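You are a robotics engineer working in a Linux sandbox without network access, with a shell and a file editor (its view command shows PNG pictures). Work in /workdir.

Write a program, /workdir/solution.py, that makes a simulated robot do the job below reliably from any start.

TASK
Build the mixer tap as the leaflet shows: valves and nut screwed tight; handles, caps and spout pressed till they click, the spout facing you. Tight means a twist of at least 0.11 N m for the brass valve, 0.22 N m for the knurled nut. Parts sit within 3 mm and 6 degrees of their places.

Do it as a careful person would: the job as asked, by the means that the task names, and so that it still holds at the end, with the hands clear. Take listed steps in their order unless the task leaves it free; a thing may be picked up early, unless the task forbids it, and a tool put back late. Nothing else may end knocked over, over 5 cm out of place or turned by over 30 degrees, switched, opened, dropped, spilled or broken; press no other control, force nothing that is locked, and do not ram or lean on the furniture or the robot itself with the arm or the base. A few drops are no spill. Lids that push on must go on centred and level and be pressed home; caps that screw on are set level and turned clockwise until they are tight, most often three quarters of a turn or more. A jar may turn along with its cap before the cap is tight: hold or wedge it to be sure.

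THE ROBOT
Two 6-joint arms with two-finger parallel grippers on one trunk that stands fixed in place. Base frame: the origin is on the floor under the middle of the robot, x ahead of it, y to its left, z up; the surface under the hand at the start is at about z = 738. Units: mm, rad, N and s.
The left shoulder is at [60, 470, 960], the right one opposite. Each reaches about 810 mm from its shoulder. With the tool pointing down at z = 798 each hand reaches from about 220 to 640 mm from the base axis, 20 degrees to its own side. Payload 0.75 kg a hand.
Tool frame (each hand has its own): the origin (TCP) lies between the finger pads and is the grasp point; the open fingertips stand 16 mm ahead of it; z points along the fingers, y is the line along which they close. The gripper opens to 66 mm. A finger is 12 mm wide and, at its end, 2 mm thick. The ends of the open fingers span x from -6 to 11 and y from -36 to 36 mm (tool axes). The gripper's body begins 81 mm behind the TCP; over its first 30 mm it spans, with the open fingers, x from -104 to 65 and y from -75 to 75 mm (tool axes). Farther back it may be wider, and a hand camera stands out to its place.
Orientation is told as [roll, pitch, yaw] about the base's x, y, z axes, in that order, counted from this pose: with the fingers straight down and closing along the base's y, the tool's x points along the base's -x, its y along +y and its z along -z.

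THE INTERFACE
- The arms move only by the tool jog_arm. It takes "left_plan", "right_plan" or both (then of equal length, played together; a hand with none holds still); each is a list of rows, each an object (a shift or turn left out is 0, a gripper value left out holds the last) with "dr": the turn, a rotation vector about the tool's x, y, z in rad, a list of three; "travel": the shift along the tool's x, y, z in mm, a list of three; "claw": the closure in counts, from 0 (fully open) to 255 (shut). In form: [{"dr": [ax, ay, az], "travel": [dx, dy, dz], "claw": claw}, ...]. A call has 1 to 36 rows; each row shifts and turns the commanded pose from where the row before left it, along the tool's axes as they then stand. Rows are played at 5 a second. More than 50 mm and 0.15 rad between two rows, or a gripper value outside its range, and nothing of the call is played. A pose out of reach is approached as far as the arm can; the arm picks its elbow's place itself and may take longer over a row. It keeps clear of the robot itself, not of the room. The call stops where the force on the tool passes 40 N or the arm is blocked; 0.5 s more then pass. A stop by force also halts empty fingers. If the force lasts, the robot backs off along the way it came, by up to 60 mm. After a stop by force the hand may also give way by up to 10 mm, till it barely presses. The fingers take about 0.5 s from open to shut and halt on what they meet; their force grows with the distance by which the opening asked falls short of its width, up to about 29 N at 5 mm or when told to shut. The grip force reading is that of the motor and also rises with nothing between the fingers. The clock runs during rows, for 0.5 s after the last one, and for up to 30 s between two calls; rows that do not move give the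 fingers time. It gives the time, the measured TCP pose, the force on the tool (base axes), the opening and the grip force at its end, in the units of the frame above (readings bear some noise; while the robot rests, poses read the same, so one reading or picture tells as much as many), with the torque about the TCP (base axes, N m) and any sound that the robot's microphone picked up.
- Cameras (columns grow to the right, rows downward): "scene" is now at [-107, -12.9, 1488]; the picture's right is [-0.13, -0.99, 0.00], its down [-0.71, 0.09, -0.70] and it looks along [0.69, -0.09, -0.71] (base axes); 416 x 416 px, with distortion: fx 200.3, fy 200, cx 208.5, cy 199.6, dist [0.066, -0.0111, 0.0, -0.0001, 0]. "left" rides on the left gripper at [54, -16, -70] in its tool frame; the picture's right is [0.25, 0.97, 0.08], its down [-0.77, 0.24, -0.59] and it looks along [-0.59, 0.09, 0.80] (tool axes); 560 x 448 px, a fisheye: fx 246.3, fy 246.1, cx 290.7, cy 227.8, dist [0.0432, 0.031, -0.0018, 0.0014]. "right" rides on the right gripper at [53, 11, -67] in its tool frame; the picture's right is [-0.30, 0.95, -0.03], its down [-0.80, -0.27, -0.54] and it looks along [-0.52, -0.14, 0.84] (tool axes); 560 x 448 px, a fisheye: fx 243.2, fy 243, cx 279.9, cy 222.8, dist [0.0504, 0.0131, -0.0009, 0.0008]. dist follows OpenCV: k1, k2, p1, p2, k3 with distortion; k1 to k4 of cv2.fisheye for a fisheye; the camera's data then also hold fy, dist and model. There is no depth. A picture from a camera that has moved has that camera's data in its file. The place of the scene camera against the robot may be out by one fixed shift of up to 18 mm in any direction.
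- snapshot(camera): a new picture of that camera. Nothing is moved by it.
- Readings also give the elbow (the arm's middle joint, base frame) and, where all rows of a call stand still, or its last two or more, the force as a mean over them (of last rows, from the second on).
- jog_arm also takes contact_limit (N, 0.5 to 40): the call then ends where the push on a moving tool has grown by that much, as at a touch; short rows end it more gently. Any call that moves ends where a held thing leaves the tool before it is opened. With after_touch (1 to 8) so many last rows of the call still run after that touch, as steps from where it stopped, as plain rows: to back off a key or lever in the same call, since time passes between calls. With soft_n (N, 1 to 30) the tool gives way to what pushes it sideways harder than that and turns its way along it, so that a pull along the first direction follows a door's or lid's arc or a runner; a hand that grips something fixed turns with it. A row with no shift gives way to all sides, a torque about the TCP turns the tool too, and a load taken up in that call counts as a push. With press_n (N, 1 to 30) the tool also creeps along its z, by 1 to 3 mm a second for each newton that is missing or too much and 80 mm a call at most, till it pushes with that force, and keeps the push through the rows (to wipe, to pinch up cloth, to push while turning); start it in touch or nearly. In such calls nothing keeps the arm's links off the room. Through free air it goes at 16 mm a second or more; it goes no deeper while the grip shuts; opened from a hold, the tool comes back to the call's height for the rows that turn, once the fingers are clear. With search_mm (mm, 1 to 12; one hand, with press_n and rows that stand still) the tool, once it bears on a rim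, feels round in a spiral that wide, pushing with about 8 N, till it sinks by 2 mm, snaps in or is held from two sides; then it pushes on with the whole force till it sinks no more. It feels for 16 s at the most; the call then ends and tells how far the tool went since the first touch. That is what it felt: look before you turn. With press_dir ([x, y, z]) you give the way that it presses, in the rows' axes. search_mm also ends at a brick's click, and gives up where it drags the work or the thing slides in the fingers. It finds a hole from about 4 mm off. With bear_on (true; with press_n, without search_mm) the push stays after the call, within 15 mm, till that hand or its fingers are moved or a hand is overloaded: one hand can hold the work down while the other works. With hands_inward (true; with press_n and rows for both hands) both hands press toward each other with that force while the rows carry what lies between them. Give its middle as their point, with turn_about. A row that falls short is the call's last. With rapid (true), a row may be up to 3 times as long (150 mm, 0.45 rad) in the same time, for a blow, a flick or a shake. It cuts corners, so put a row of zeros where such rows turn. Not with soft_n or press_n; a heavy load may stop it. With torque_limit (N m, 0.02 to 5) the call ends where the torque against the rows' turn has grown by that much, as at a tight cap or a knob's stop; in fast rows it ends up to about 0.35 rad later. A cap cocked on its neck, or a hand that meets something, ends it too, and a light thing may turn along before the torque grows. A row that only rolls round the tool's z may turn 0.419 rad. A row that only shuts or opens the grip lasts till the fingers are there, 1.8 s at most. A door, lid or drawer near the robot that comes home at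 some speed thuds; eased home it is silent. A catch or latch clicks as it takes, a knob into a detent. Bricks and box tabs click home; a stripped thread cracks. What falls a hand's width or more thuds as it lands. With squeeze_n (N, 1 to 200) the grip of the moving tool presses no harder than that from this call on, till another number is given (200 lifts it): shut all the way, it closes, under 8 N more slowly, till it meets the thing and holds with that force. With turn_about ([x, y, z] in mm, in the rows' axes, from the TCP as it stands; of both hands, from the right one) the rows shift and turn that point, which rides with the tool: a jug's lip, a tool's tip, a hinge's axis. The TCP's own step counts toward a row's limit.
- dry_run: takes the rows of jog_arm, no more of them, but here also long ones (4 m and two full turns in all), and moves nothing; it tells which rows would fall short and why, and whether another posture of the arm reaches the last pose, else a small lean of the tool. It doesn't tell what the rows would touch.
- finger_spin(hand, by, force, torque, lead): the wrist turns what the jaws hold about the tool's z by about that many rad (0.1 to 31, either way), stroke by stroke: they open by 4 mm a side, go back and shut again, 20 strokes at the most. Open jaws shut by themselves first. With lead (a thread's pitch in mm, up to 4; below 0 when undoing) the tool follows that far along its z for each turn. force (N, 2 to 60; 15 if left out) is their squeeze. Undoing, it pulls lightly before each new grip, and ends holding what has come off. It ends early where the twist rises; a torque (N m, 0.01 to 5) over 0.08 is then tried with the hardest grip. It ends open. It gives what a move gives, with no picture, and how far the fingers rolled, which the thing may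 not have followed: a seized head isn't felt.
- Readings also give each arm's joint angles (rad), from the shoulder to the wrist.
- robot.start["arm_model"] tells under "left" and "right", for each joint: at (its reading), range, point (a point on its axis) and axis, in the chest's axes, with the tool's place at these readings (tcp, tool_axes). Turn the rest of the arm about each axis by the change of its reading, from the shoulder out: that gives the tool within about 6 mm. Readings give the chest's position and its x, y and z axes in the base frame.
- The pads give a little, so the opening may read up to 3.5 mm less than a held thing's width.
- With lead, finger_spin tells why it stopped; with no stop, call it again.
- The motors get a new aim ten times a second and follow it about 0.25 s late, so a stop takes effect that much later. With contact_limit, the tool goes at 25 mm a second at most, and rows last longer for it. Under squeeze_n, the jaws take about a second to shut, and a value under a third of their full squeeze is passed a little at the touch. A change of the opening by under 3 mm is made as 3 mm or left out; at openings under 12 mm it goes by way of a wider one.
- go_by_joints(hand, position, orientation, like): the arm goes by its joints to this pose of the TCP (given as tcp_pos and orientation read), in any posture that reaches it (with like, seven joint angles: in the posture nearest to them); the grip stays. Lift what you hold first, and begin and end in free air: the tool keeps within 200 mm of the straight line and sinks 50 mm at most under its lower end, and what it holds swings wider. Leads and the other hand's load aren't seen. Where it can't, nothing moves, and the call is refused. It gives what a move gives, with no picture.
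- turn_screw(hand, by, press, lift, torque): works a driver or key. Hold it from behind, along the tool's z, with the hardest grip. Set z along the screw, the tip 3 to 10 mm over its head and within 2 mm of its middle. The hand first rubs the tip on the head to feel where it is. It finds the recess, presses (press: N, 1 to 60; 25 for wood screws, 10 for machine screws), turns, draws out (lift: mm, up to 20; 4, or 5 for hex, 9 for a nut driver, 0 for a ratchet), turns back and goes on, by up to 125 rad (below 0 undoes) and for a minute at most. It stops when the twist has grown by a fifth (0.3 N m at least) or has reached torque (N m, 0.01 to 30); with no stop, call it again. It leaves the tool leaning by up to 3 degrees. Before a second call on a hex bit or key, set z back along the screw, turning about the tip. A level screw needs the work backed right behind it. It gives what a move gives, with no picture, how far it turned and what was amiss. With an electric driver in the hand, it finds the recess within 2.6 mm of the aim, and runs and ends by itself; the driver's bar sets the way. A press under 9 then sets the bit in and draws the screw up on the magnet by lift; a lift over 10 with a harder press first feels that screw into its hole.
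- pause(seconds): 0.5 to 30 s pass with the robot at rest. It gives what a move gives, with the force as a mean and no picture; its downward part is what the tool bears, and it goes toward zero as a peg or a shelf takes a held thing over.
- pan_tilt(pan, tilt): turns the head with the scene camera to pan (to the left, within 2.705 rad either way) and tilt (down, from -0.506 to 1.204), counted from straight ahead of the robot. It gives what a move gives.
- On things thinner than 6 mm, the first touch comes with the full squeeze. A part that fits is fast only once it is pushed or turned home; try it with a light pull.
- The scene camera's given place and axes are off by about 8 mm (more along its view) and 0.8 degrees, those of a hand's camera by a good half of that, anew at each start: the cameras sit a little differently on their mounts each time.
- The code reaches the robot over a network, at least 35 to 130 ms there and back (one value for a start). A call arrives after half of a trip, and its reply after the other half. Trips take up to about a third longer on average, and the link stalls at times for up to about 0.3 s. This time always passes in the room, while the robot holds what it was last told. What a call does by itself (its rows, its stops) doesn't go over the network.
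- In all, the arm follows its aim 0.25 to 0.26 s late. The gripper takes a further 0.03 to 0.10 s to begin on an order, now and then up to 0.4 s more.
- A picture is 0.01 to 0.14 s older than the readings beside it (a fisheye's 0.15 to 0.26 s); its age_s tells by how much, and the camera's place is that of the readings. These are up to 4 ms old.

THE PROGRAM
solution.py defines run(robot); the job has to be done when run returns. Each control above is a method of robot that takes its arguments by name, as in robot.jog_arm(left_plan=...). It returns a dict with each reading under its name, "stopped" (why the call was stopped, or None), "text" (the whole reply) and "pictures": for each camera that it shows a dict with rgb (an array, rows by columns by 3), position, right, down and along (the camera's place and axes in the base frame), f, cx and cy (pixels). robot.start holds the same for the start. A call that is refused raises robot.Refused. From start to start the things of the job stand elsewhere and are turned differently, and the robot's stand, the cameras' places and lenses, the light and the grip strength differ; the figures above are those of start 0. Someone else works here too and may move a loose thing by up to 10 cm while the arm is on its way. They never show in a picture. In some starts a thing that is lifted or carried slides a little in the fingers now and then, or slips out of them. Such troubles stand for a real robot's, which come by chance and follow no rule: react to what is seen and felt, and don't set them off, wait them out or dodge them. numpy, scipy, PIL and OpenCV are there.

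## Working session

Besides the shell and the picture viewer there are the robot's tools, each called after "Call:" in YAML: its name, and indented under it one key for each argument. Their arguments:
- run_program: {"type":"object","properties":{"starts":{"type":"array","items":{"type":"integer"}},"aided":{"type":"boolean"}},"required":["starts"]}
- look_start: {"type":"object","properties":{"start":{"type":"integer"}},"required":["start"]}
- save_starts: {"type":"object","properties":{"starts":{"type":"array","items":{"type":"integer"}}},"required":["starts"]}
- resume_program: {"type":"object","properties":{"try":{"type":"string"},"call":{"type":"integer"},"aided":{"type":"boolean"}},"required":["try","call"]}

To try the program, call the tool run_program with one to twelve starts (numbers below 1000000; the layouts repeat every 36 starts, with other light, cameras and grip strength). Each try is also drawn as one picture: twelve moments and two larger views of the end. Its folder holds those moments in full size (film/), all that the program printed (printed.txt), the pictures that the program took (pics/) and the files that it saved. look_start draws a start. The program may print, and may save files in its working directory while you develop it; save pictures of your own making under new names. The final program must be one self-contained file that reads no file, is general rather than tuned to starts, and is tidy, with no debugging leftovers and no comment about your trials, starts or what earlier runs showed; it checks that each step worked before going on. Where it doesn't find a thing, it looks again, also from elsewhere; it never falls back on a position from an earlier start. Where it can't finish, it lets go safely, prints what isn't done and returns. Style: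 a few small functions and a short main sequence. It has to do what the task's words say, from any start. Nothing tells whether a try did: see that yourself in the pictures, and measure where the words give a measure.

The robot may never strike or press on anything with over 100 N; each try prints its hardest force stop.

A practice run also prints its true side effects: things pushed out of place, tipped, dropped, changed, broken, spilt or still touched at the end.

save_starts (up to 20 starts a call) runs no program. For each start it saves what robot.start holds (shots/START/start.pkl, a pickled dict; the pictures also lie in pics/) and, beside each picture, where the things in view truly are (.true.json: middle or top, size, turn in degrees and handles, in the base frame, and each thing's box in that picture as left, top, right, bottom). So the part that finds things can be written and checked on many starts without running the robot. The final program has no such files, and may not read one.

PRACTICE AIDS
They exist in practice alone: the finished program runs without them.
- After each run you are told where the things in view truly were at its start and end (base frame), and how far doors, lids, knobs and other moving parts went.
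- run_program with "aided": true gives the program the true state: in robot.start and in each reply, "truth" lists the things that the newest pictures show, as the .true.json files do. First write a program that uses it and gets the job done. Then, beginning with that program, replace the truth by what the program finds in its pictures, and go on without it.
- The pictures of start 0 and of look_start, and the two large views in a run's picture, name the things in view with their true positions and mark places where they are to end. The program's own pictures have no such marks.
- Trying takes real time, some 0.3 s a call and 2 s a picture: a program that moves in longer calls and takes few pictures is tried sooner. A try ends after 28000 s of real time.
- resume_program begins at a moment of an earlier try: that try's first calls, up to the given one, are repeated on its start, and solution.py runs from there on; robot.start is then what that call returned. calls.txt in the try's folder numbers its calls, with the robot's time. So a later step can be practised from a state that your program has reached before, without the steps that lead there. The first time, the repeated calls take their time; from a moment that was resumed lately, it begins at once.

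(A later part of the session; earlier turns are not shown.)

```bash
cd /workdir && cat src/c_pictures.py src/d_arm.py
```

```text
# ---------------------------------------------------------------- fitting outlines to pictures

def sample(image, pixels, how=cv2.INTER_LINEAR):
    where = pixels.astype("f4").reshape(len(pixels), -1, 2)
    return cv2.remap(image, where, None, how).reshape(pixels.shape[:-1] + image.shape[2:])


class View:
    """A picture, the pose of its camera and the shape of whatever rides in front of that."""

    def __init__(self, picture):
        self.lens = picture
        self.image = cv2.GaussianBlur(picture["rgb"].astype("f4"), (0, 0), 0.6)
        axes = np.transpose([picture["right"], picture["down"], picture["along"]])
        self.frame = pose([*turn_of(axes), *picture["position"]])
        self.cover = Shape()
        self.edge_maps = {}

    @property
    def eye(self):
        return self.frame[:3, 3]

    def project(self, points):
        """The pixels of points in the camera's frame."""
        lens, k = self.lens, self.lens["dist"]
        off = np.hypot(points[..., 0], points[..., 1]) + 1e-9
        r = np.arctan2(off, points[..., 2])
        if lens["model"] != "fisheye":
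            r, k = np.tan(r.clip(0, 1.05)), (k[0], k[1], k[4], 0)
        s = r * r
        r = r * (1 + s * (k[0] + s * (k[1] + s * (k[2] + s * k[3]))))
        return points[..., :2] * (r / off)[..., None] * (lens["f"], lens["fy"]) + (lens["cx"], lens["cy"])

    def shows(self, points, others=Shape()):
        local = apply(inv(self.frame), points)
        pixels = self.project(local)
        shown = ((pixels > 4) & (pixels < np.subtract(self.image.shape[1::-1], 5))).all(1)
        shown &= local[:, 2] > 0.47 * norm(local, axis=1)
        shown[shown] = ~(self.cover + others).hides(points[shown], self.eye)
        return shown

    def colours(self, points):
        return sample(self.image, self.project(apply(inv(self.frame), points)))

    def outline(self, shape, frame, others=Shape()):
        """The samples of a shape's edges that this picture should show."""
        edges = shape.outline(apply(inv(frame), self.eye))
        return edges[self.shows(apply(frame, edges[:, 0]), others)]

    def edge_map(self, blur):
        """Strength and doubled direction of the edge at each pixel."""
        if blur not in self.edge_maps:
            image = cv2.GaussianBlur(np.log(self.image + 15), (0, 0), blur)
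            gx, gy = cv2.Sobel(image, -1, 1, 0) * blur, cv2.Sobel(image, -1, 0, 1) * blur
            field = np.stack([(gx * gx - gy * gy).sum(2), 2 * (gx * gy).sum(2)], 2)
            self.edge_maps[blur] = field / (norm(field, axis=2, keepdims=True) + 0.7)
        return self.edge_maps[blur]

    def crossings(self, pixels, normals, reach):
        """Offsets and strengths (0 to 1) of the four best edges along each normal."""
        steps = np.arange(-reach - 1.5, reach + 1.6, 0.5)
        beside = np.array([-1.5, 0, 1.5])[:, None] * (normals[:, None, None, ::-1] * (1, -1))
        across = pixels[:, None] + steps[:, None] * normals[:, None]
        strip = sample(self.image, across[:, :, None] + beside, cv2.INTER_CUBIC)
        strip /= strip.mean((1, 2, 3), keepdims=True) + 15
        jump = (strip[:, 4:] - strip[:, :-4]).mean(2)
        size = np.sqrt(jump.mean(2) ** 2 + 4 * jump.var(2))
        askew = np.abs((strip[:, 3:-3, 2] - strip[:, 3:-3, 0]).mean(2))
        before, here, after = size[:, :-2], size[:, 1:-1], size[:, 2:]
        peak = (here > before) & (here >= after)
        strength = peak * (here - 0.47 * askew).clip(0) ** 2
        offset = steps[3:-3] + peak * (before - after) / np.minimum(before + after - 2 * here, -1e-6) / 4
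        best = np.argsort(-strength, 1)[:, :4]
        return (np.take_along_axis(offset, best, 1),
                np.take_along_axis(strength / (strength + 0.15 ** 2), best, 1))


class Fit:
    """Finds the numbers x for which outlines fall on the edges in pictures.

    outlines holds pairs of a view and edge samples; frames(x) gives for each pair the samples'
    frame as seen from the camera. mean and spread (a covariance) are what is known beforehand.
    """

    def __init__(self, outlines, frames, mean, spread):
        self.outlines, self.frames = outlines, frames
        self.mean, self.spread = np.array(mean, float), spread
        self.x, self.covariance = self.mean, spread
        self.found = [np.zeros(len(edges)) for _, edges in outlines]

    @property
    def support(self):
        """The share of the samples that lie on an edge."""
        return sum(f.sum() for f in self.found) / (sum(map(len, self.found)) + 5)

    def linear(self, x):
        frames = np.array([self.frames(x + d) for d in 1e-4 * np.eye(len(x) + 1, len(x), -1)])
        for i, (view, edges) in enumerate(self.outlines):
            if len(edges):
                turned = edges[:, 0] @ frames[:, i, :3, :3].transpose(0, 2, 1)
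                pixels = view.project(turned + frames[:, i, None, :3, 3])
                along = view.project(apply(frames[0, i], edges[:, 0] + 0.2 * edges[:, 1])) - pixels[0]
                normals = along[:, ::-1] * (1, -1) / (norm(along, axis=1, keepdims=True) + 1e-12)
                yield i, view, pixels[0], normals, (pixels[1:] - pixels[0]) / 1e-4

    def guesses(self, count, blur):
        """Random draws of x, the best matching first, and how well they match."""
        draws = np.random.default_rng(0).standard_normal((count, len(self.mean)))
        draws = (draws @ np.linalg.cholesky(self.spread).T).astype("f4")
        score, total = np.zeros(count), 5
        for _, view, pixels, normals, slopes in self.linear(self.mean):
            some = slice(None, None, 1 + len(pixels) // 150)
            (nx, ny), slopes = normals[some].T, slopes[:, some].astype("f4")
            seen = sample(view.edge_map(blur), pixels[some].astype("f4") + np.tensordot(draws, slopes, 1))
            score += seen.reshape(count, -1) @ np.c_[nx * nx - ny * ny, 2 * nx * ny].astype("f4").ravel()
            total += len(nx)
        order = np.argsort(-score)
        return self.mean + draws[order], score[order] / total

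    def refine(self, x, reaches=(8, 4, 2)):
        known = inv(self.spread)
        for reach in reaches:
            rows = [(np.full(len(pixels), i), (slopes * normals).sum(2).T,
                     *view.crossings(pixels, normals, reach))
                    for i, view, pixels, normals, slopes in self.linear(x)]
            if not rows:
                return self
            owner, slope, offset, strength = map(np.concatenate, zip(*rows))
            step = np.zeros(len(x))
            for sigma in np.geomspace(0.6, 0.25, 6) * reach:
                miss = offset - (slope @ step)[:, None]
                weight = strength * np.exp(-0.5 * (miss / sigma) ** 2)
                weight /= (weight.sum(1, keepdims=True) + 0.15) * 6 * sigma ** 2
                certainty = slope.T @ (slope * weight.sum(1)[:, None]) + known
                pull = slope.T @ (weight * miss).sum(1) + known @ (self.mean - x - step)
                step += np.linalg.solve(certainty, pull)
            x = x + step
        found = (np.sqrt(strength) * np.exp(-0.5 * miss ** 2)).max(1)
        self.x, self.covariance = x, inv((certainty + certainty.T) / 2)
        self.found = [found[owner == i] for i in range(len(self.outlines))]
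        return self

    def search(self, count, tries=4, blur=2.0):
        """The best of the fits that start from the best guesses."""
        starts = [self.mean, *self.guesses(count, blur)[0][:tries]]
        fits = [Fit(self.outlines, self.frames, self.mean, self.spread).refine(x) for x in starts]
        return max(fits, key=lambda fit: fit.support)


def spread_of(*sigmas):
    return np.diag(np.square(np.hstack(sigmas)))


def fit_mount(views, widths, mount):
    """Where a hand's camera truly sits, from pictures of its own fingers."""
    outlines = []
    for view, width in zip(views, widths):
        for frame in finger_frames(width):
            pad_shows = apply(inv(frame), mount[:3, 3])[1] < -10
            finger = FINGER_BACK + FINGER_PAD if pad_shows else FINGER_BACK
            outlines.append((view, finger.moved(frame).edges))
    fit = Fit(outlines, lambda x: [inv(mount @ pose(x))] * len(outlines), np.zeros(6),
              spread_of([0.007] * 3, 3, 3, 8)).search(20000, 8)
    return mount @ pose(fit.x), fit.support
# ---------------------------------------------------------------- arms

UPPER_ARM, FOREARM, WRIST = (59.55, 0, 300), 300, 199.7
JOINT_RANGE = np.array([(-2.5, 2.5), (-0.9, 1.17), (0.42, 2.7), (-2.2, 2.2), (0.3, 2.12), (-3, 3)])
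JOINT_STIFFNESS = 170e3
WIDEST = 66
REST = {"travel": [0, 0, 0]}


def lattice(xs, ys, zs):
    return np.array(list(product(xs, ys, zs)), float)


GRIPPER_POINTS = np.vstack([lattice(np.linspace(-104, 65, 9), np.linspace(-75, 75, 9), (-111, -81)),
                            lattice((40, 55, 70), np.linspace(-32, 32, 5), (-58,)),
                            lattice((-60, 0, 60), (-50, 0, 50), (-150, -200, -240))])
FINGER_POINTS = np.unique(np.vstack([np.linspace(a, b, 7) for a, b in combinations(FINGER[0], 2)]
                                    + [FINGER[1]]).round(), axis=0)


def hand_points(width):
    return np.vstack([GRIPPER_POINTS] + [apply(f, FINGER_POINTS) for f in finger_frames(width)])


class Arm:
    """One arm. Its true joint angles are the readings plus a bias that the pictures reveal.

    The joints stick, so each is aimed ahead of its goal by the friction in the way it is to move.
    """

    def __init__(self, robot, side):
        self.robot, self.side = robot, side
        self.sign = 1 if side == "left" else -1
        self.shoulder = np.array([60.0, 470 * self.sign, 960])
        self.home = at(270, 470 * self.sign, 1020) @ DOWN
        self.bias, self.trim = np.zeros(6), np.zeros((2, 6))
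        self.read(robot.start)
        self.aim = self.angles
        self.mount = inv(self.tool) @ View(robot.start["pictures"][side]).frame
        self.held, self.hold = None, np.eye(4)

    @property
    def joints(self):
        return self.angles + self.bias

    @property
    def tool(self):
        return self.forward(self.joints)

    def forward(self, q):
        return (pose([0, 0, q[0], *self.shoulder]) @ ry(q[1]) @ pose([0, q[2], 0, *UPPER_ARM])
                @ pose([0, 0, q[3], 0, 0, FOREARM]) @ ry(q[4]) @ pose([0, 0, q[5], 0, 0, WRIST]))

    def inverse(self, tool):
        """The joint angles for a pose, or for a stack of poses."""
        x, y, z = np.moveaxis(tool[..., :3, 3] - WRIST * tool[..., :3, 2] - self.shoulder, -1, 0)
        upper, kink = norm(UPPER_ARM), np.arctan2(UPPER_ARM[0], UPPER_ARM[2])
        bend = np.arccos(np.clip((x * x + y * y + z * z - upper ** 2 - FOREARM ** 2)
                                 / (2 * upper * FOREARM), -1, 1))
        swing = np.arctan2(y, x)
        lean = (np.arctan2(np.hypot(x, y), z)
                - np.arctan2(FOREARM * np.sin(bend), upper + FOREARM * np.cos(bend)))
        ahead, left, up, _ = np.moveaxis(tool, (-2, -1), (0, 1))
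        level = (ahead + 1j * left) * np.exp(-1j * swing)
        steep = (up + 1j * level.real) * np.exp(-1j * (lean + bend))
        return np.stack([swing, lean - kink, bend + kink, np.arctan2(level[2].imag, steep[2].imag),
                         np.arccos(steep[2].real.clip(-1, 1)),
                         np.arctan2(steep[1].real, -steep[0].real)], -1)

    def reaches(self, tool):
        q = self.inverse(tool)
        inside = (q - self.bias > JOINT_RANGE[:, 0]) & (q - self.bias < JOINT_RANGE[:, 1])
        return (inside & (np.abs(q) < 3.06)).all(-1)

    def read(self, reply):
        turn = Rotation.from_euler("xyz", reply[f"{self.side}_orientation"]).as_rotvec()
        self.angles = self.inverse(pose([*turn, *reply[f"{self.side}_tcp_pos"]]) @ DOWN)
        self.posture = list(reply[f"{self.side}_joint angles"])
        self.width = reply[f"{self.side}_width"]
        self.force = np.array(reply[f"{self.side}_contact_force"])
        self.twist = reply[f"{self.side}_wrist_torque"][2]
        self.stopped, self.text = reply.get("stopped"), reply["text"]

    def anchor(self):
        """Command the present pose outright, so that the aim is known. Needs free air."""
        self.aim = self.angles + self.friction(self.angles)[0]
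        aim = self.forward(self.aim) @ DOWN
        angles = Rotation.from_matrix(aim[:3, :3]).as_euler("xyz")
        self.read(self.robot.go_by_joints(hand=self.side, position=list(aim[:3, 3]),
                                          orientation=list(angles), like=self.posture))

    def jog(self, rows, **options):
        for first in range(0, len(rows), 36):
            plan = {f"{self.side}_plan": rows[first:first + 36]}
            self.read(self.robot.jog_arm(**plan, **options))
            if self.stopped:
                self.aim = self.angles
                return

    def rows_to(self, aim):
        start, end = self.forward(self.aim), self.forward(aim)
        turn, way = turn_of(inv(start) @ end), (inv(start) @ end)[:3, 3]
        count = 1 + int(max(norm(turn) / 0.145, norm(way) / 48))
        self.aim = aim
        return [{"dr": list(turn / count),
                 "travel": list(apply(pose([*(-turn * i / count), 0, 0, 0]), way / count))}
                for i in range(count)]

    def friction(self, q):
        """Middle and half width of the band within which the aim does not move a joint."""
        reach = norm(self.forward(q)[:2, 3] - self.shoulder[:2])
        return self.trim + np.array([(0, 2 - 0.054 * reach, -4, 0, 0, 0),
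                                     (3, 8 + 0.019 * reach, 7, 2, 3.5, 2)]) / 1000

    def give(self, q, push):
        """How far the aim must lie beyond these angles for the tool to push down that hard."""
        height = np.array([self.forward(q + d)[2, 3] for d in 1e-4 * np.eye(7, 6, -1)])
        return push * (height[0] - height[1:]) / 1e-4 / JOINT_STIFFNESS

    def follow(self, path, push=None):
        """Go through these joint angles, one to a row. With no push given, learn from the miss."""
        last, rows = self.joints, []
        middle, band = self.friction(last)
        lead = ((self.aim - self.angles - middle) / band).clip(-1, 1)
        for q in path:
            middle, band = self.friction(q)
            lead, last = (lead + (q - last) / 0.001).clip(-1, 1), q
            rows += self.rows_to(q - self.bias + middle + lead * band + self.give(q, push or 0))
        self.jog(rows + [REST] * 2)
        if push is None:
            if self.stopped:
                raise Failed("the arm met something")
            miss = (last - self.joints).clip(-0.008, 0.008) * (np.abs(lead) > 0.9)
            self.trim += 0.3 * miss, np.maximum(0.15 * miss * lead, 0.001 - band)

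    def straight(self, start, end, step):
        turn, way = turn_of(inv(start) @ end), end[:3, 3] - start[:3, 3]
        count = 1 + int(max(norm(way), 300 * norm(turn)) / step)
        return [self.inverse(at(*way * u) @ start @ pose([*turn * u, 0, 0, 0]))
                for u in np.arange(1, count + 1) / count]

    def move(self, goal, step=8, push=None):
        self.follow(self.straight(self.tool, goal, step), push)

    def run_in(self, start, goal, push=None):
        """Go to start, and from there to the goal with each joint moving steadily one way."""
        first, last = self.inverse(start), self.inverse(goal)
        before = first - np.copysign(0.004, last - first + 1e-4)
        self.follow(self.straight(self.tool, start, 8) + [before, before, first]
                    + self.straight(start, goal, 3), push)

    def settle(self, start, goal, within):
        """Repeat a run-in until it ends that near the goal."""
        for _ in range(4):
            self.run_in(start, goal)
            miss = apply(goal, (0, 0, 20)) - apply(self.tool, (0, 0, 20))
            if norm(miss * (1, 1, 0.5)) < within:
                return

    def roll(self, angle, step, **options):
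        count = 1 + int(abs(angle) / step)
        self.aim = self.aim + (0, 0, 0, 0, 0, angle)
        self.jog([{"dr": [0, 0, angle / count]}] * count, **options)

    def relax(self):
        self.jog(self.rows_to(self.angles + self.friction(self.angles)[0]))

    def open(self, width=WIDEST):
        self.jog([{"claw": int(np.clip((WIDEST - width) / WIDEST * 255, 0, 255))}, REST])

    def shut(self):
        self.open(0)

    def view(self):
        return View(self.robot.snapshot(camera=self.side)["pictures"][self.side])
```

```bash
cd /workdir && cat src/e_world.py src/f_finding.py
```

```text
# ---------------------------------------------------------------- the work place

BOARD, SCALE, BODY = slice(12, 16), 16, slice(17, 20)
TABLE = solid(lattice((-900, 900), (-500, 500), (-60, -12)))
LEAFLET = solid([(x, y, z) for x in (-350, 350)
                 for y, z in ((185, -12), (265, 260), (450, 260), (450, -12))])
SPOUT_SPACE = solid(lattice((-22, 22), (-115, 18), (30, 195)))


@dataclass(eq=False)
class Part:
    """seat is its pose on the body, once it is there; fast tells that it is screwed or pressed home."""
    kind: str
    frame: np.ndarray
    red: bool = False
    seat: np.ndarray = None
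    fast: bool = False


def flat(x, y, z, yaw, scale=1.0):
    return pose([0, 0, yaw, x, y, z]) @ scaled(scale)


def find_flat(view, kind, places, sigmas):
    """The best fit of a level thing near any of these (x, y, z, yaw, scale)."""
    def fit_at(place):
        return Fit([(view, view.outline(SHAPES[kind], flat(*place)))],
                   lambda x: [inv(view.frame) @ flat(*x)], place, spread_of(sigmas))
    guesses = [pair for place in places for pair in list(zip(*fit_at(place).guesses(5000, 1.4)))[:3]]
    guesses.sort(key=lambda pair: -pair[1])
    return max((fit_at(x).refine(x, (5, 3, 2)) for x, _ in guesses[:16]), key=lambda fit: fit.support)


class World:
    """What is known: a Kalman filter over both arms' biases, board, scale and body, and the parts."""

    def __init__(self, robot):
        self.robot = robot
        self.arms = [Arm(robot, "left"), Arm(robot, "right")]
        self.state = np.zeros(20)
        self.spread = np.zeros((20, 20))
        self.parts = []

    @property
    def scale(self):
        return self.state[SCALE]

    @property
    def board(self):
        return flat(*self.state[BOARD])

    @property
    def body(self):
        x, y, yaw = self.state[BODY]
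        return flat(x, y, self.board[2, 3], yaw)

    def at(self, x, y, z):
        """A shift by nominal lengths."""
        return at(x * self.scale, y * self.scale, z * self.scale)

    def shape(self, kind, frame):
        return SHAPES[kind].moved(frame @ scaled(self.scale))

    def standing(self, *but):
        """The parts that no hand holds, but for the named ones."""
        return [part for part in self.parts if part not in (*but, *(arm.held for arm in self.arms))]

    def solids(self, *but):
        """All that stands on the table, but for the named things."""
        things = [(kind, getattr(self, kind)) for kind in ("board", "body") if kind not in but]
        things += [(part.kind, part.frame) for part in self.standing(*but)]
        return Shape(solids=[piece for thing in things for piece in self.shape(*thing).solids])

    def obstacles(self, *but):
        spouts = [SPOUT_SPACE.moved(part.frame) for part in self.standing(*but) if part.kind == "spout"]
        return join([self.solids(*but), (TABLE + LEAFLET).moved(self.board), *spouts])

    def overview(self):
        """Start afresh: find the board and the body roughly, with the head's camera."""
        view = View(self.robot.snapshot(camera="scene")["pictures"]["scene"])
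        places = [(x, y, 750, -pi / 2, 0.96) for x in (380, 480, 580) for y in range(-240, 241, 120)]
        board = find_flat(view, "board", places, (40, 50, 3, 0.1, 0.025))
        x, y, z, _, scale = board.x
        body = find_flat(view, "body", [(x, y, z, i * pi / 12, scale) for i in range(24)],
                         (60, 90, 0.1, 0.1, 0.001))
        hot, cold = view.colours(apply(flat(*body.x), [(-80, -42, 24), (80, -42, 24)])) @ (1, 0, -1)
        self.state[12:] = *board.x, *body.x[:2], body.x[3] + pi * (cold > hot)
        bias = [0.018, 0.008, 0.008, 0.045, 0.035, 0.055]
        self.spread = spread_of(bias, bias, 20, 18, 8, 0.02, 0.025, 20, 18, 0.03)
        self.spread[[12, 13, 17, 18], [17, 18, 12, 13]] = 380, 310, 380, 310
        return min(board.support, body.support) > 0.5

    def shifted(self, body):
        """Take note that the body was pushed to about there; the board may have given too."""
        self.state[BODY] = *body[:2, 3], yaw_of(body)
        self.spread[12:, 12:] += spread_of(3, 3, 0, 0.007, 0, 5, 5, 0.04)

    def locate(self, arm, view, wide):
        """Work out where a hand's picture was taken, and learn from it. False if it can't."""
        own = slice(0, 6) if arm is self.arms[0] else slice(6, 12)

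        def place(bias):
            tool = arm.forward(arm.angles + bias)
            view.frame = tool @ arm.mount
            view.cover = join(FINGER_SOLID.moved(tool @ frame @ at(dx, dy, 0))
                              for frame in finger_frames(arm.width) for dx, dy in ((1, 1), (-1, -1)))
            if arm.held:
                view.cover += self.shape(arm.held.kind, tool @ arm.hold @ at(0, 0, -1) @ scaled(1.08))

        def frames(x):
            camera = inv(arm.forward(arm.angles + x[own] + x[20:]) @ arm.mount)
            return [camera @ flat(*x[12:17]), camera @ flat(x[17], x[18], x[14], x[19], x[SCALE])]

        place(self.state[own])
        outlines = [(view, view.outline(SHAPES[kind], frame @ scaled(self.scale), self.solids(kind)))
                    for kind, frame in (("board", self.board), ("body", self.body))]
        spread = spread_of(np.zeros(12), 0.5, 0.5, 0, 0.001, 0, 1.5, 1.5, 0.01, [0.003] * 3, [0.005] * 3)
        spread[:20, :20] += self.spread
        fit = Fit(outlines, frames, np.r_[self.state, np.zeros(6)], spread)
        fit = fit.search(20000, 6) if wide else fit.search(500, 1)
        view.fit = fit
        if fit.support < 0.4 or any(len(found) > 80 and found.mean() < 0.28 for found in fit.found):
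            return False
        before = inv(self.board)
        self.state, self.spread = fit.x[:20], fit.covariance[:20, :20]
        arm.bias = fit.x[own] + fit.x[20:]
        place(arm.bias)
        for part in self.parts:
            if part.seat is not None:
                part.frame = self.body @ part.seat
            elif (before @ part.frame)[2, 3] > -6:
                part.frame = self.board @ before @ part.frame
        return True

    def look(self, arm, wide=False):
        view = arm.view()
        view.located = self.locate(arm, view, wide) or (not wide and self.locate(arm, view, True))
        return view

    def load_points(self, arm):
        """Points on the hand and on what it holds, in the tool frame."""
        points = hand_points(arm.width)
        if arm.held:
            edges = self.shape(arm.held.kind, arm.hold).edges
            points = np.vstack([points, edges[::len(edges) // 200 * 2 + 1, 0]])
        return points

    def route(self, arm, goal):
        """Joint angles that lead up, across and down to the goal without touching anything."""
        obstacles, points, start = self.obstacles(), self.load_points(arm), arm.tool
        limits = (JOINT_RANGE + arm.bias[:, None]).T

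        def gap(q):
            return obstacles.distance(apply(arm.forward(q), points)).min()

        near = [min(17, gap(q) - 1) for q in (arm.joints, arm.inverse(goal))]
        for rise in (0, 15, 40, 70, 110, 160, 220)[int(min(near) < 10):]:
            top = max(start[2, 3], goal[2, 3]) + rise
            over = [at(0, 0, (top - tool[2, 3]) * (rise > 0)) @ tool for tool in (start, goal)]
            up = np.clip(arm.straight(start, over[0], 25), *limits)
            down = np.clip([arm.inverse(over[1])] + arm.straight(over[1], goal, 20), *limits)
            count = 1 + int(max(np.abs(down[0] - up[-1]).max() / 0.11, norm((over[1] - over[0])[:3, 3]) / 32))
            across = np.linspace(up[-1], down[0], 2 * count + 1)
            legs = ((across, 17 if rise else min(near)), (up, min(near[0], 6)), (down, min(near[1], 6)))
            if all(gap(q) > least for leg, least in legs for q in leg):
                return [*up, *across[2:-1:2], *down] if rise else list(across[2::2])
        return None

    def travel(self, arm, goal):
        """Bring an arm to the goal, after sending the other one out of its way."""
        for other in self.arms:
            if other is not arm and goal is not arm.home and norm((other.tool - other.home)[:3, 3]) > 60:
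                self.travel(other, other.home)
        path = self.route(arm, goal)
        if path is None:
            raise Failed("no free way for the arm")
        arm.follow(path)
# ---------------------------------------------------------------- finding the parts

@dataclass
class Kind:
    """What the hands need to know of one kind of part.

    grips: pairs of a height at which it can be held and its width there. sides: its symmetry.
    entry, rest, level: the height of its foot over the board where it first meets the tap,
    where it comes to rest by itself, and where it is home.
    """
    count: int
    height: float
    grips: tuple
    sides: int
    entry: float
    rest: float
    level: float
    twist: float = 0
    press_width: float = None
    clicks: bool = False


KINDS = {
    "ring": Kind(2, 9, ((6.5, 45.4), (2.5, 45.4)), 24, 61, 50.4, 50.4),
    "valve": Kind(2, 54, ((18.5, 25.4),), 6, 61, 57.4, 51.2, twist=0.25),
    "cover": Kind(2, 28, ((17, 37),), 24, 81, 59.5, 59.5),
    "bush": Kind(1, 28, ((24, 32), (9, 24.8)), 24, 84.6, 76.6, 64.5, press_width=24),
    "nut": Kind(1, 24.5, ((13, 42.6),), 24, 92.5, 77.6, 73, twist=0.42),
    "handle": Kind(2, 25, ((20, 24), (8, 24)), 4, 105, 89.5, 88.5, press_width=17, clicks=True),
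    "cap": Kind(2, 15, ((11, 20.6), (7, 20.6)), 24, 113.5, 109.8, 108.8, press_width=5, clicks=True),
    "spout": Kind(1, 187, ((120, 19), (70, 19)), 1, 98, 69.5, 68.5, clicks=True),
}


def fit_part(world, kind, frame, pivot, views, sigmas, others=Shape()):
    """A fit of a part's turn about the pivot and of its shift, and the pose for its result."""
    size, about = scaled(world.scale), inv(at(*pivot)) @ frame
    cameras = [inv(view.frame) for view in views]

    def placed(x):
        return at(*pivot) @ pose(x) @ about

    outlines = [(view, view.outline(SHAPES[kind], frame @ size, others)) for view in views]
    return Fit(outlines, lambda x: cameras @ (placed(x) @ size), np.zeros(6), spread_of(sigmas)), placed


def middle_of(world, part):
    return apply(part.frame, (0, 0, KINDS[part.kind].height * world.scale / 2))


def refit(world, part, views, sigmas):
    """Bring a part's pose up to date; tells how well it matches."""
    for share in (1, 0.3):
        fit, placed = fit_part(world, part.kind, part.frame, middle_of(world, part), views,
                               np.multiply(sigmas, share), world.solids(part))
        fit = fit.search(3000, 3, 1.5)
        part.frame = placed(fit.x)
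    return fit.support


def refit_hold(world, arm, view):
    """See how the held part sits in the fingers; tells how well it matches."""
    own = View(view.lens)
    own.frame = arm.mount
    own.cover = join(FINGER_SOLID.moved(frame @ at(dx, 0, 0.5))
                     for frame in finger_frames(arm.width) for dx in (-1, 1))
    fit, placed = fit_part(world, arm.held.kind, arm.hold, PINCH, [own], (0.015, 0.06, 0.03, 2, 0.5, 1.5))
    fit = fit.search(3000, 3)
    arm.hold = placed(fit.x)
    return fit.support


def calibrate(world, arm):
    """Bring an arm home, and find its camera's true seat."""
    arm.anchor()
    arm.move(arm.home, 35)
    views, widths = [], []
    for width in (20, 50, WIDEST):
        arm.open(width)
        views.append(arm.view())
        widths.append(arm.width)
    arm.mount, support = fit_mount(views, widths, arm.mount)
    return support


def viewpoint(world, arm, target, distance, yaw):
    """A free pose from which the hand's camera sees the target, turned by about this yaw."""
    obstacles, points = world.obstacles(), world.load_points(arm)
    ahead = np.arctan2(*(target - arm.shoulder)[1::-1])
    choices = product((0, 30, 60, 100, 150), (0, 0.25, 0.5, 0.75), np.arange(-4, 5) * 0.4)
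    for more, lean, turn in sorted(choices, key=lambda c: c[0] / 60 + 2 * c[1] + abs(c[2])):
        tool = (at(*target) @ rz(ahead) @ ry(-lean) @ rz(yaw + turn - ahead) @ DOWN
                @ at(distance / 8 - 35, 0, -distance - more))
        if arm.reaches(tool) and obstacles.distance(apply(tool, points)).min() > 25 and world.route(arm, tool):
            return tool
    return None


def survey(world, yaw=0):
    """Pictures of the whole board from both hands."""
    views = []
    for arm in world.arms:
        for x, y in ((90, 0), (30, -130), (200, -130), (380, -130), (420, 0), (250, 0), (360, 120),
                     (190, 120), (30, 120)):
            tool = viewpoint(world, arm, apply(world.board, (-arm.sign * x, y, 0)), 150, -arm.sign * yaw)
            if tool is not None:
                world.travel(arm, tool)
                views.append(world.look(arm, wide=True))
    return [view for view in views if view.located]
```

```bash
cd /workdir && cat src/g_handling.py src/h_body.py
```

```text
# ---------------------------------------------------------------- picking and placing

PINCH = (1, 0, 11)


@dataclass
class Carry:
    """A way to bring a part to a frame; grip is the tool's pose in the part's frame."""
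    cost: float
    part: Part
    arm: Arm
    grip: np.ndarray
    width: float
    frame: np.ndarray


def pinching(frame, turn=0, lean=0):
    """The tool's pose with its fingertips on both sides of the frame's origin."""
    return frame @ rz(turn) @ ry(lean) @ DOWN @ inv(at(*PINCH))


def grips_of(world, part):
    """The (grip, width, cost) in which a part can be held, but for its symmetry."""
    turns = {"handle": [pi / 4], "spout": np.radians(np.arange(0, 360, 10))}.get(part.kind, [0])
    shape, found = world.shape(part.kind, np.eye(4)), []
    for rank, (height, width) in enumerate(KINDS[part.kind].grips):
        points = hand_points(width * world.scale)
        margin = np.where(np.arange(len(points)) < len(GRIPPER_POINTS), 5, -1)
        for turn, lean in product(turns, np.radians(np.arange(-170, 181, 10))):
            grip = pinching(world.at(0, 0, height), turn, lean)
            if (shape.distance(apply(grip, points), 6) > margin).all():
                found.append((grip, width * world.scale, 4 * rank))
    return found


def strain(arm, tools):
    """How awkward each pose is for an arm; infinite where it is out of reach."""
    _, _, elbow, forearm, wrist, roll = np.moveaxis(arm.inverse(tools), -1, 0)
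    steep = -tools[..., 2, 2]
    cost = (12 * (1 - steep) + 0.1 * roll ** 2 + 0.2 * forearm ** 2 + 8 * (0.95 - elbow).clip(0)
            + 6 * (0.55 - wrist).clip(0) + 10 * (np.abs(roll - arm.bias[5]) - 2.8).clip(0))
    return np.where((steep > 0.45) & arm.reaches(tools) & arm.reaches(at(0, 0, 35) @ tools), cost, np.inf)


def crowding(tool, width, obstacles):
    """How tight the room is for the hand at this opening; infinite where there is none."""
    points = hand_points(width)
    placed, margin = apply(tool, points), (-points[:, 2] / 14).clip(0, 6)
    if (obstacles.distance(placed, 12) - margin).min() < 0:
        return np.inf
    return max(0, 5 - (obstacles.distance(placed + (0, 0, 5), 12) - margin).min()) ** 2 / 4


def easiest(arm, frame, sides, grip, width, obstacles):
    """The least cost of a grip among a part's symmetric poses, and the turn to that pose."""
    turns = np.array([rz(2 * pi * i / sides) for i in range(sides)])
    tools = frame @ turns @ grip
    strains, best = strain(arm, tools), (np.inf, None)
    for i in np.argsort(strains):
        if strains[i] < best[0] - 0.2:
            cost = strains[i] + crowding(tools[i], width + 10, obstacles)
            best = (cost, turns[i]) if cost < best[0] else best
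    return best


def pickups(world, part, frame, grips):
    """The carries that can begin with the part lying at this frame."""
    obstacles, found = world.obstacles(part), []
    for arm, (grip, width, extra) in product(world.arms, grips):
        cost, turn = easiest(arm, frame, KINDS[part.kind].sides, grip, width, obstacles)
        if cost < np.inf:
            found.append(Carry(cost + extra, part, arm, turn @ grip, width, frame))
    return found


def beginnings(world, part):
    """The carries that can begin now."""
    held = [Carry(0, part, arm, inv(arm.hold), arm.width, None) for arm in world.arms if arm.held is part]
    return held or pickups(world, part, part.frame, grips_of(world, part))


def best_carry(world, part, starts, frames):
    """The cheapest of these carries that can end at one of the frames."""
    obstacles, best = world.obstacles(part), Carry(np.inf, part, None, None, 0, None)
    for start, frame in product(sorted(starts, key=lambda carry: carry.cost), frames):
        if start.cost < best.cost:
            cost, turn = easiest(start.arm, at(0, 0, 1) @ frame, KINDS[part.kind].sides, start.grip,
                                 start.width, obstacles)
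            if start.cost + 1.5 * cost < best.cost:
                best = replace(start, cost=start.cost + 1.5 * cost, frame=frame @ turn)
    return best


def lying(world, kind):
    """A part's pose when it lies on its side, with its middle over the origin."""
    tilt, lift = {"bush": (1.41, 14.5), "valve": (pi / 2, 11)}.get(kind, (pi / 2, KINDS[kind].grips[0][1] / 2))
    return world.at(0, 0, lift) @ rx(tilt) @ world.at(0, 0, -KINDS[kind].height / 2)


def free_spots(world, part, keep_out):
    """Places on the board with room round them, the roomiest first."""
    points = apply(world.board @ scaled(world.scale), lattice(range(-340, 301, 10), range(-115, 116, 10), [7]))
    room = (Shape(solids=world.solids(part).solids[1:]) + keep_out).distance(points, 70)
    spots = []
    while room.max() > 36 and len(spots) < 14:
        spots.append(points[room.argmax()])
        room[norm(points - spots[-1], axis=1) < 60] = 0
    return [at(*spot) @ world.at(0, 0, -7) for spot in spots]


def best_relay(world, part, seats, keep_out=Shape()):
    """The carry to a free spot from which the part is easiest to bring to one of the seats."""
    upright = [] if part.kind == "valve" else [np.eye(4)]
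    sideways = [rz(i * pi / 4) @ lying(world, part.kind) for i in range(8)]
    rests = upright if upright and part.frame[2, 2] > 0.7 else upright + sideways
    starts, grips, best = beginnings(world, part), grips_of(world, part), (np.inf, None)
    for spot, rest in product(free_spots(world, part, keep_out), rests):
        first = best_carry(world, part, starts, [spot @ rest])
        if first.cost < best[0]:
            again = pickups(world, part, first.frame, grips)
            stranded = 100 - 30 * rest[2, 2] + abs(spot[1, 3]) / 5 if again else np.inf
            cost = first.cost + min(stranded, best_carry(world, part, again, seats).cost)
            best = (cost, first) if cost < best[0] else best
    if best[1] is None:
        raise Failed(f"the {part.kind} can't be taken where it lies")
    return best[1]


def approach(world, arm, part, grip, width):
    """Bring the open fingers round a part, looking again on the way."""
    obstacles = world.obstacles(part)
    openings = [opening for opening in (WIDEST, width + 20, width + 10) if opening <= WIDEST]
    arm.open(min(openings, key=lambda opening: round(min(99, crowding(part.frame @ grip, opening, obstacles)))))
    world.travel(arm, part.frame @ grip @ at(0, 0, -80 if part.kind == "spout" else -50))
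    turn = 0.001 if KINDS[part.kind].sides == 24 and abs(part.frame[2, 2]) > 0.8 else 0.1
    for share in (1, 0.4):
        if refit(world, part, [world.look(arm)], np.multiply((0.02, 0.02, turn, 5, 5, 0.5), share)) < 0.38:
            world.parts.remove(part)
            raise Failed(f"the {part.kind} is not where it was")
        arm.settle(part.frame @ grip @ at(0, 0, -35), part.frame @ grip @ at(0, 0, -22), 3 * share)
    arm.move(part.frame @ grip, 4)
    if norm((arm.tool - part.frame @ grip)[:3, 3]) > 1.5:
        arm.settle(part.frame @ grip @ at(0, 0, -15), part.frame @ grip, 1.2)


def pick(world, carry):
    arm, part = carry.arm, carry.part
    if arm.held is part:
        return
    approach(world, arm, part, carry.grip, carry.width)
    arm.shut()
    if not -4.5 < arm.width - carry.width < 1.5:
        world.parts.remove(part)
        raise Failed(f"the fingers missed the {part.kind}")
    aside = apply(inv(arm.tool) @ part.frame @ carry.grip, PINCH)[1]
    arm.held, arm.hold, part.seat = part, at(0, -aside, 0) @ inv(arm.tool) @ part.frame, None
    arm.move(at(0, 0, 40) @ arm.tool, 6)


def watch(world, arm):
    """Look at the held part and at the tap."""
    view, part = world.look(arm), arm.held
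    if arm.width < 3 or refit_hold(world, arm, view) < 0.3:
        raise Failed(f"the {part.kind} has slipped")
    if not view.located:
        raise Failed("the tap is not where it was")


def lower(arm, goal, start, end):
    """Let the held part down gently along goal(height); tells the height at which it stops."""
    def height():
        return apply(arm.tool, arm.hold[:3, 3])[2] - apply(goal(0), arm.hold[:3, 3])[2]

    arm.run_in(goal(start + 14), goal(start - 2), push=0)
    stalls = 0
    while stalls < 2 and height() > end - 2.5:
        before = height()
        arm.move(goal(before - (6 if before > end + 8 and not stalls else 2.5)), 2, push=1 + 2 * stalls)
        stalls = stalls + 1 if height() > before - 0.8 else 0
    return height()


def release(world, arm):
    part, arm.held = arm.held, None
    part.frame = arm.tool @ arm.hold
    arm.relax()
    arm.open(arm.width + 12)
    arm.move(arm.tool @ at(0, 0, -80 if part.kind == "spout" else -40))


def put_down(world, carry):
    arm = carry.arm

    def goal(height):
        return at(0, 0, height) @ carry.frame @ inv(arm.hold)

    pick(world, carry)
    world.travel(arm, goal(35))
    refit_hold(world, arm, world.look(arm))
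    lower(arm, goal, 3, 0)
    release(world, arm)
    carry.part.frame = carry.frame
# ---------------------------------------------------------------- turning the body to the front

PIVOT, SWING_STEP = 135, 0.1


def plan_walk(world):
    """Swings (end, angle) that bring the body within reach and to face the robot; parts in their way.

    The body is too heavy to lift, so one end at a time is swung round the other. Places and
    directions on the table are complex numbers here.
    """
    def place(point):
        return complex(*point[:2])

    def circles(solids):
        return np.array([place(middle) for _, middle, _ in solids]), np.array([r for _, _, r in solids])

    def gaps(middle, way, centres, radii):
        off = (centres - middle[..., None]) / way[..., None]
        return np.hypot((abs(off.real) - 130 * scale).clip(0), (abs(off.imag) - 55 * scale).clip(0)) - radii

    def overhang(middle, way):
        way = way / board_way
        return abs(((middle - board) / board_way).imag) + scale * (130 * abs(way.imag) + 55 * abs(way.real) - 150)

    def reach(middle, way, alongs):
        return np.array([abs((middle + way * along)[..., None] - shoulders).min(-1) for along in alongs])

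    def flaw(middle, way):
        return ((reach(middle, way, (-80, 0, 80)).max(0) - 555).clip(0) / 5
                + 18 * (abs(np.angle(way * 1j)) - 0.06).clip(0) + (overhang(middle, way) - 15).clip(0) / 5)

    scale, board, board_way = world.scale, place(world.board[:, 3]), place(world.board[:, 0])
    shoulders = np.array([place(arm.shoulder) for arm in world.arms])
    loose = [part for part in world.standing() if part.seat is None]
    parts = circles([(None, middle_of(world, part), 28 if part.kind in ("handle", "valve") else 22) for part in loose])
    pegs = circles(world.shape("board", world.board).solids[1:])
    middle, way = np.array([place(world.body[:, 3])]), np.array([place(world.body[:, 0])])
    room, most = np.minimum(8, gaps(middle, way, *pegs) - 0.5), max(60, overhang(middle, way)[0] + 15)
    near = np.minimum(4, gaps(middle, way, *parts) - 0.5)
    hits, swings, seen = np.zeros((1, len(loose)), bool), np.zeros((1, 0, 2)), []
    best = flaw(middle, way)[0], swings[0], hits[0]
    while len(middle) and swings.shape[1] + 1 < best[0]:
        grown = []
        for end, sense in product((-1, 1), repeat=2):
            angles = sense * SWING_STEP * np.arange(1, 10)
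            ways = way[:, None] * np.exp(1j * angles)
            middles = middle[:, None] + end * PIVOT * (ways - way[:, None])
            free = ((gaps(middles, ways, *pegs) > room).all(2) & (overhang(middles, ways) < most)
                    & (reach(middles, ways, end * np.array([-30, 80, 210])).min(0) < 575)
                    & (reach(middle, way, end * np.array([-30, 80, 210])).min(0) < 590)[:, None])
            i, k = np.nonzero(np.logical_and.accumulate(free, 1))
            struck = np.logical_or.accumulate(gaps(middles, ways, *parts) < near, 1)
            grown.append((middles[i, k], ways[i, k], hits[i] | struck[i, k],
                          np.concatenate([swings[i], np.c_[0 * k + end, angles[k]][:, None]], 1)))
        middle, way, hits, swings = map(np.concatenate, zip(*grown))
        cost = swings.shape[1] + 2.5 * hits.sum(1) + 0.3 * abs(swings[..., 1]).sum(1)
        cell = np.c_[middle.real / 10, middle.imag / 10, np.angle(way) / SWING_STEP, hits.sum(1)].round()
        order = np.argsort(cost)
        cells, first = np.unique(cell[order] @ (1e7, 1e4, 1e2, 1), return_index=True)
        keep = order[first[~np.isin(cells, seen)]]
        seen = np.r_[seen, cells]
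        middle, way, hits, swings = middle[keep], way[keep], hits[keep], swings[keep]
        best = min(best, *zip(cost[keep] + flaw(middle, way), swings, hits), best, key=lambda plan: plan[0])
    return best[1], [part for part, hit in zip(loose, best[2]) if hit]


def swung(body, end, angle):
    return body @ at(-end * PIVOT, 0, 0) @ rz(angle) @ at(end * PIVOT, 0, 0)


def swing(world, end, angle):
    """Take the body by one end and swing that round the other."""
    others, options = world.obstacles("body", *(p for p in world.parts if p.seat is not None)), []
    for arm, flip, lean, share in product(world.arms, (0, pi), np.radians(np.arange(-50, 51, 10)), (1, 0.5)):
        grip = pinching(world.at(80 * end, 0, 36), flip, lean)
        tools = np.array([swung(world.body, end, a) @ grip for a in np.linspace(0, angle * share, 4)])
        cost = strain(arm, tools).max() + 30 * (1 - share)
        if cost < np.inf and np.ptp(arm.inverse(tools)[:, 5]) < 2:
            cost += crowding(tools[0], WIDEST, world.obstacles()) + max(crowding(t, WIDEST, others) for t in tools)
            options.append((cost, arm, grip, angle * share))
    cost, arm, grip, angle = min(options, key=lambda option: option[0], default=(np.inf,) * 4)
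    if cost == np.inf:
        raise Failed("the body is out of reach")
    arm.open()
    world.travel(arm, world.body @ grip @ at(0, 0, -60))
    if not world.look(arm).located:
        raise Failed("the tap is not where it was")
    arm.settle(world.body @ grip @ at(0, 0, -45), world.body @ grip @ at(0, 0, -28), 2)
    arm.move(world.body @ grip, 5)
    arm.shut()
    grip = inv(world.body) @ arm.tool
    angles = np.linspace(0, angle + np.copysign(0.05, angle), 3 + int(abs(angle) / 0.05))
    arm.follow([arm.inverse(swung(world.body, end, a) @ grip) for a in angles], push=-5)
    arm.relax()
    world.shifted(arm.tool @ inv(grip))
    arm.open()
    arm.move(arm.tool @ at(0, 0, -70))
    arm.anchor()
    if not world.look(arm, wide=True).located:
        raise Failed("the tap is not where it was")


def face_front(world):
    """Walk the body to where both hands can work on it, its labels toward the robot."""
    for _ in range(24):
        swings, in_way = plan_walk(world)
        if not len(swings):
            return
        if in_way:
            body, swept = world.body, Shape()
            for end, angle in swings:
                swept += join(world.shape("body", swung(body, end, a)) for a in np.linspace(0, angle, 5))
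                body = swung(body, end, angle)
            part = in_way[0]
            seats = [body @ seat for kind, x in STEPS if kind == part.kind for seat in seats_of(world, kind, x)]
            put_down(world, best_relay(world, part, seats, swept))
        else:
            swing(world, *swings[0])
    raise Failed("the body does not come round")
```

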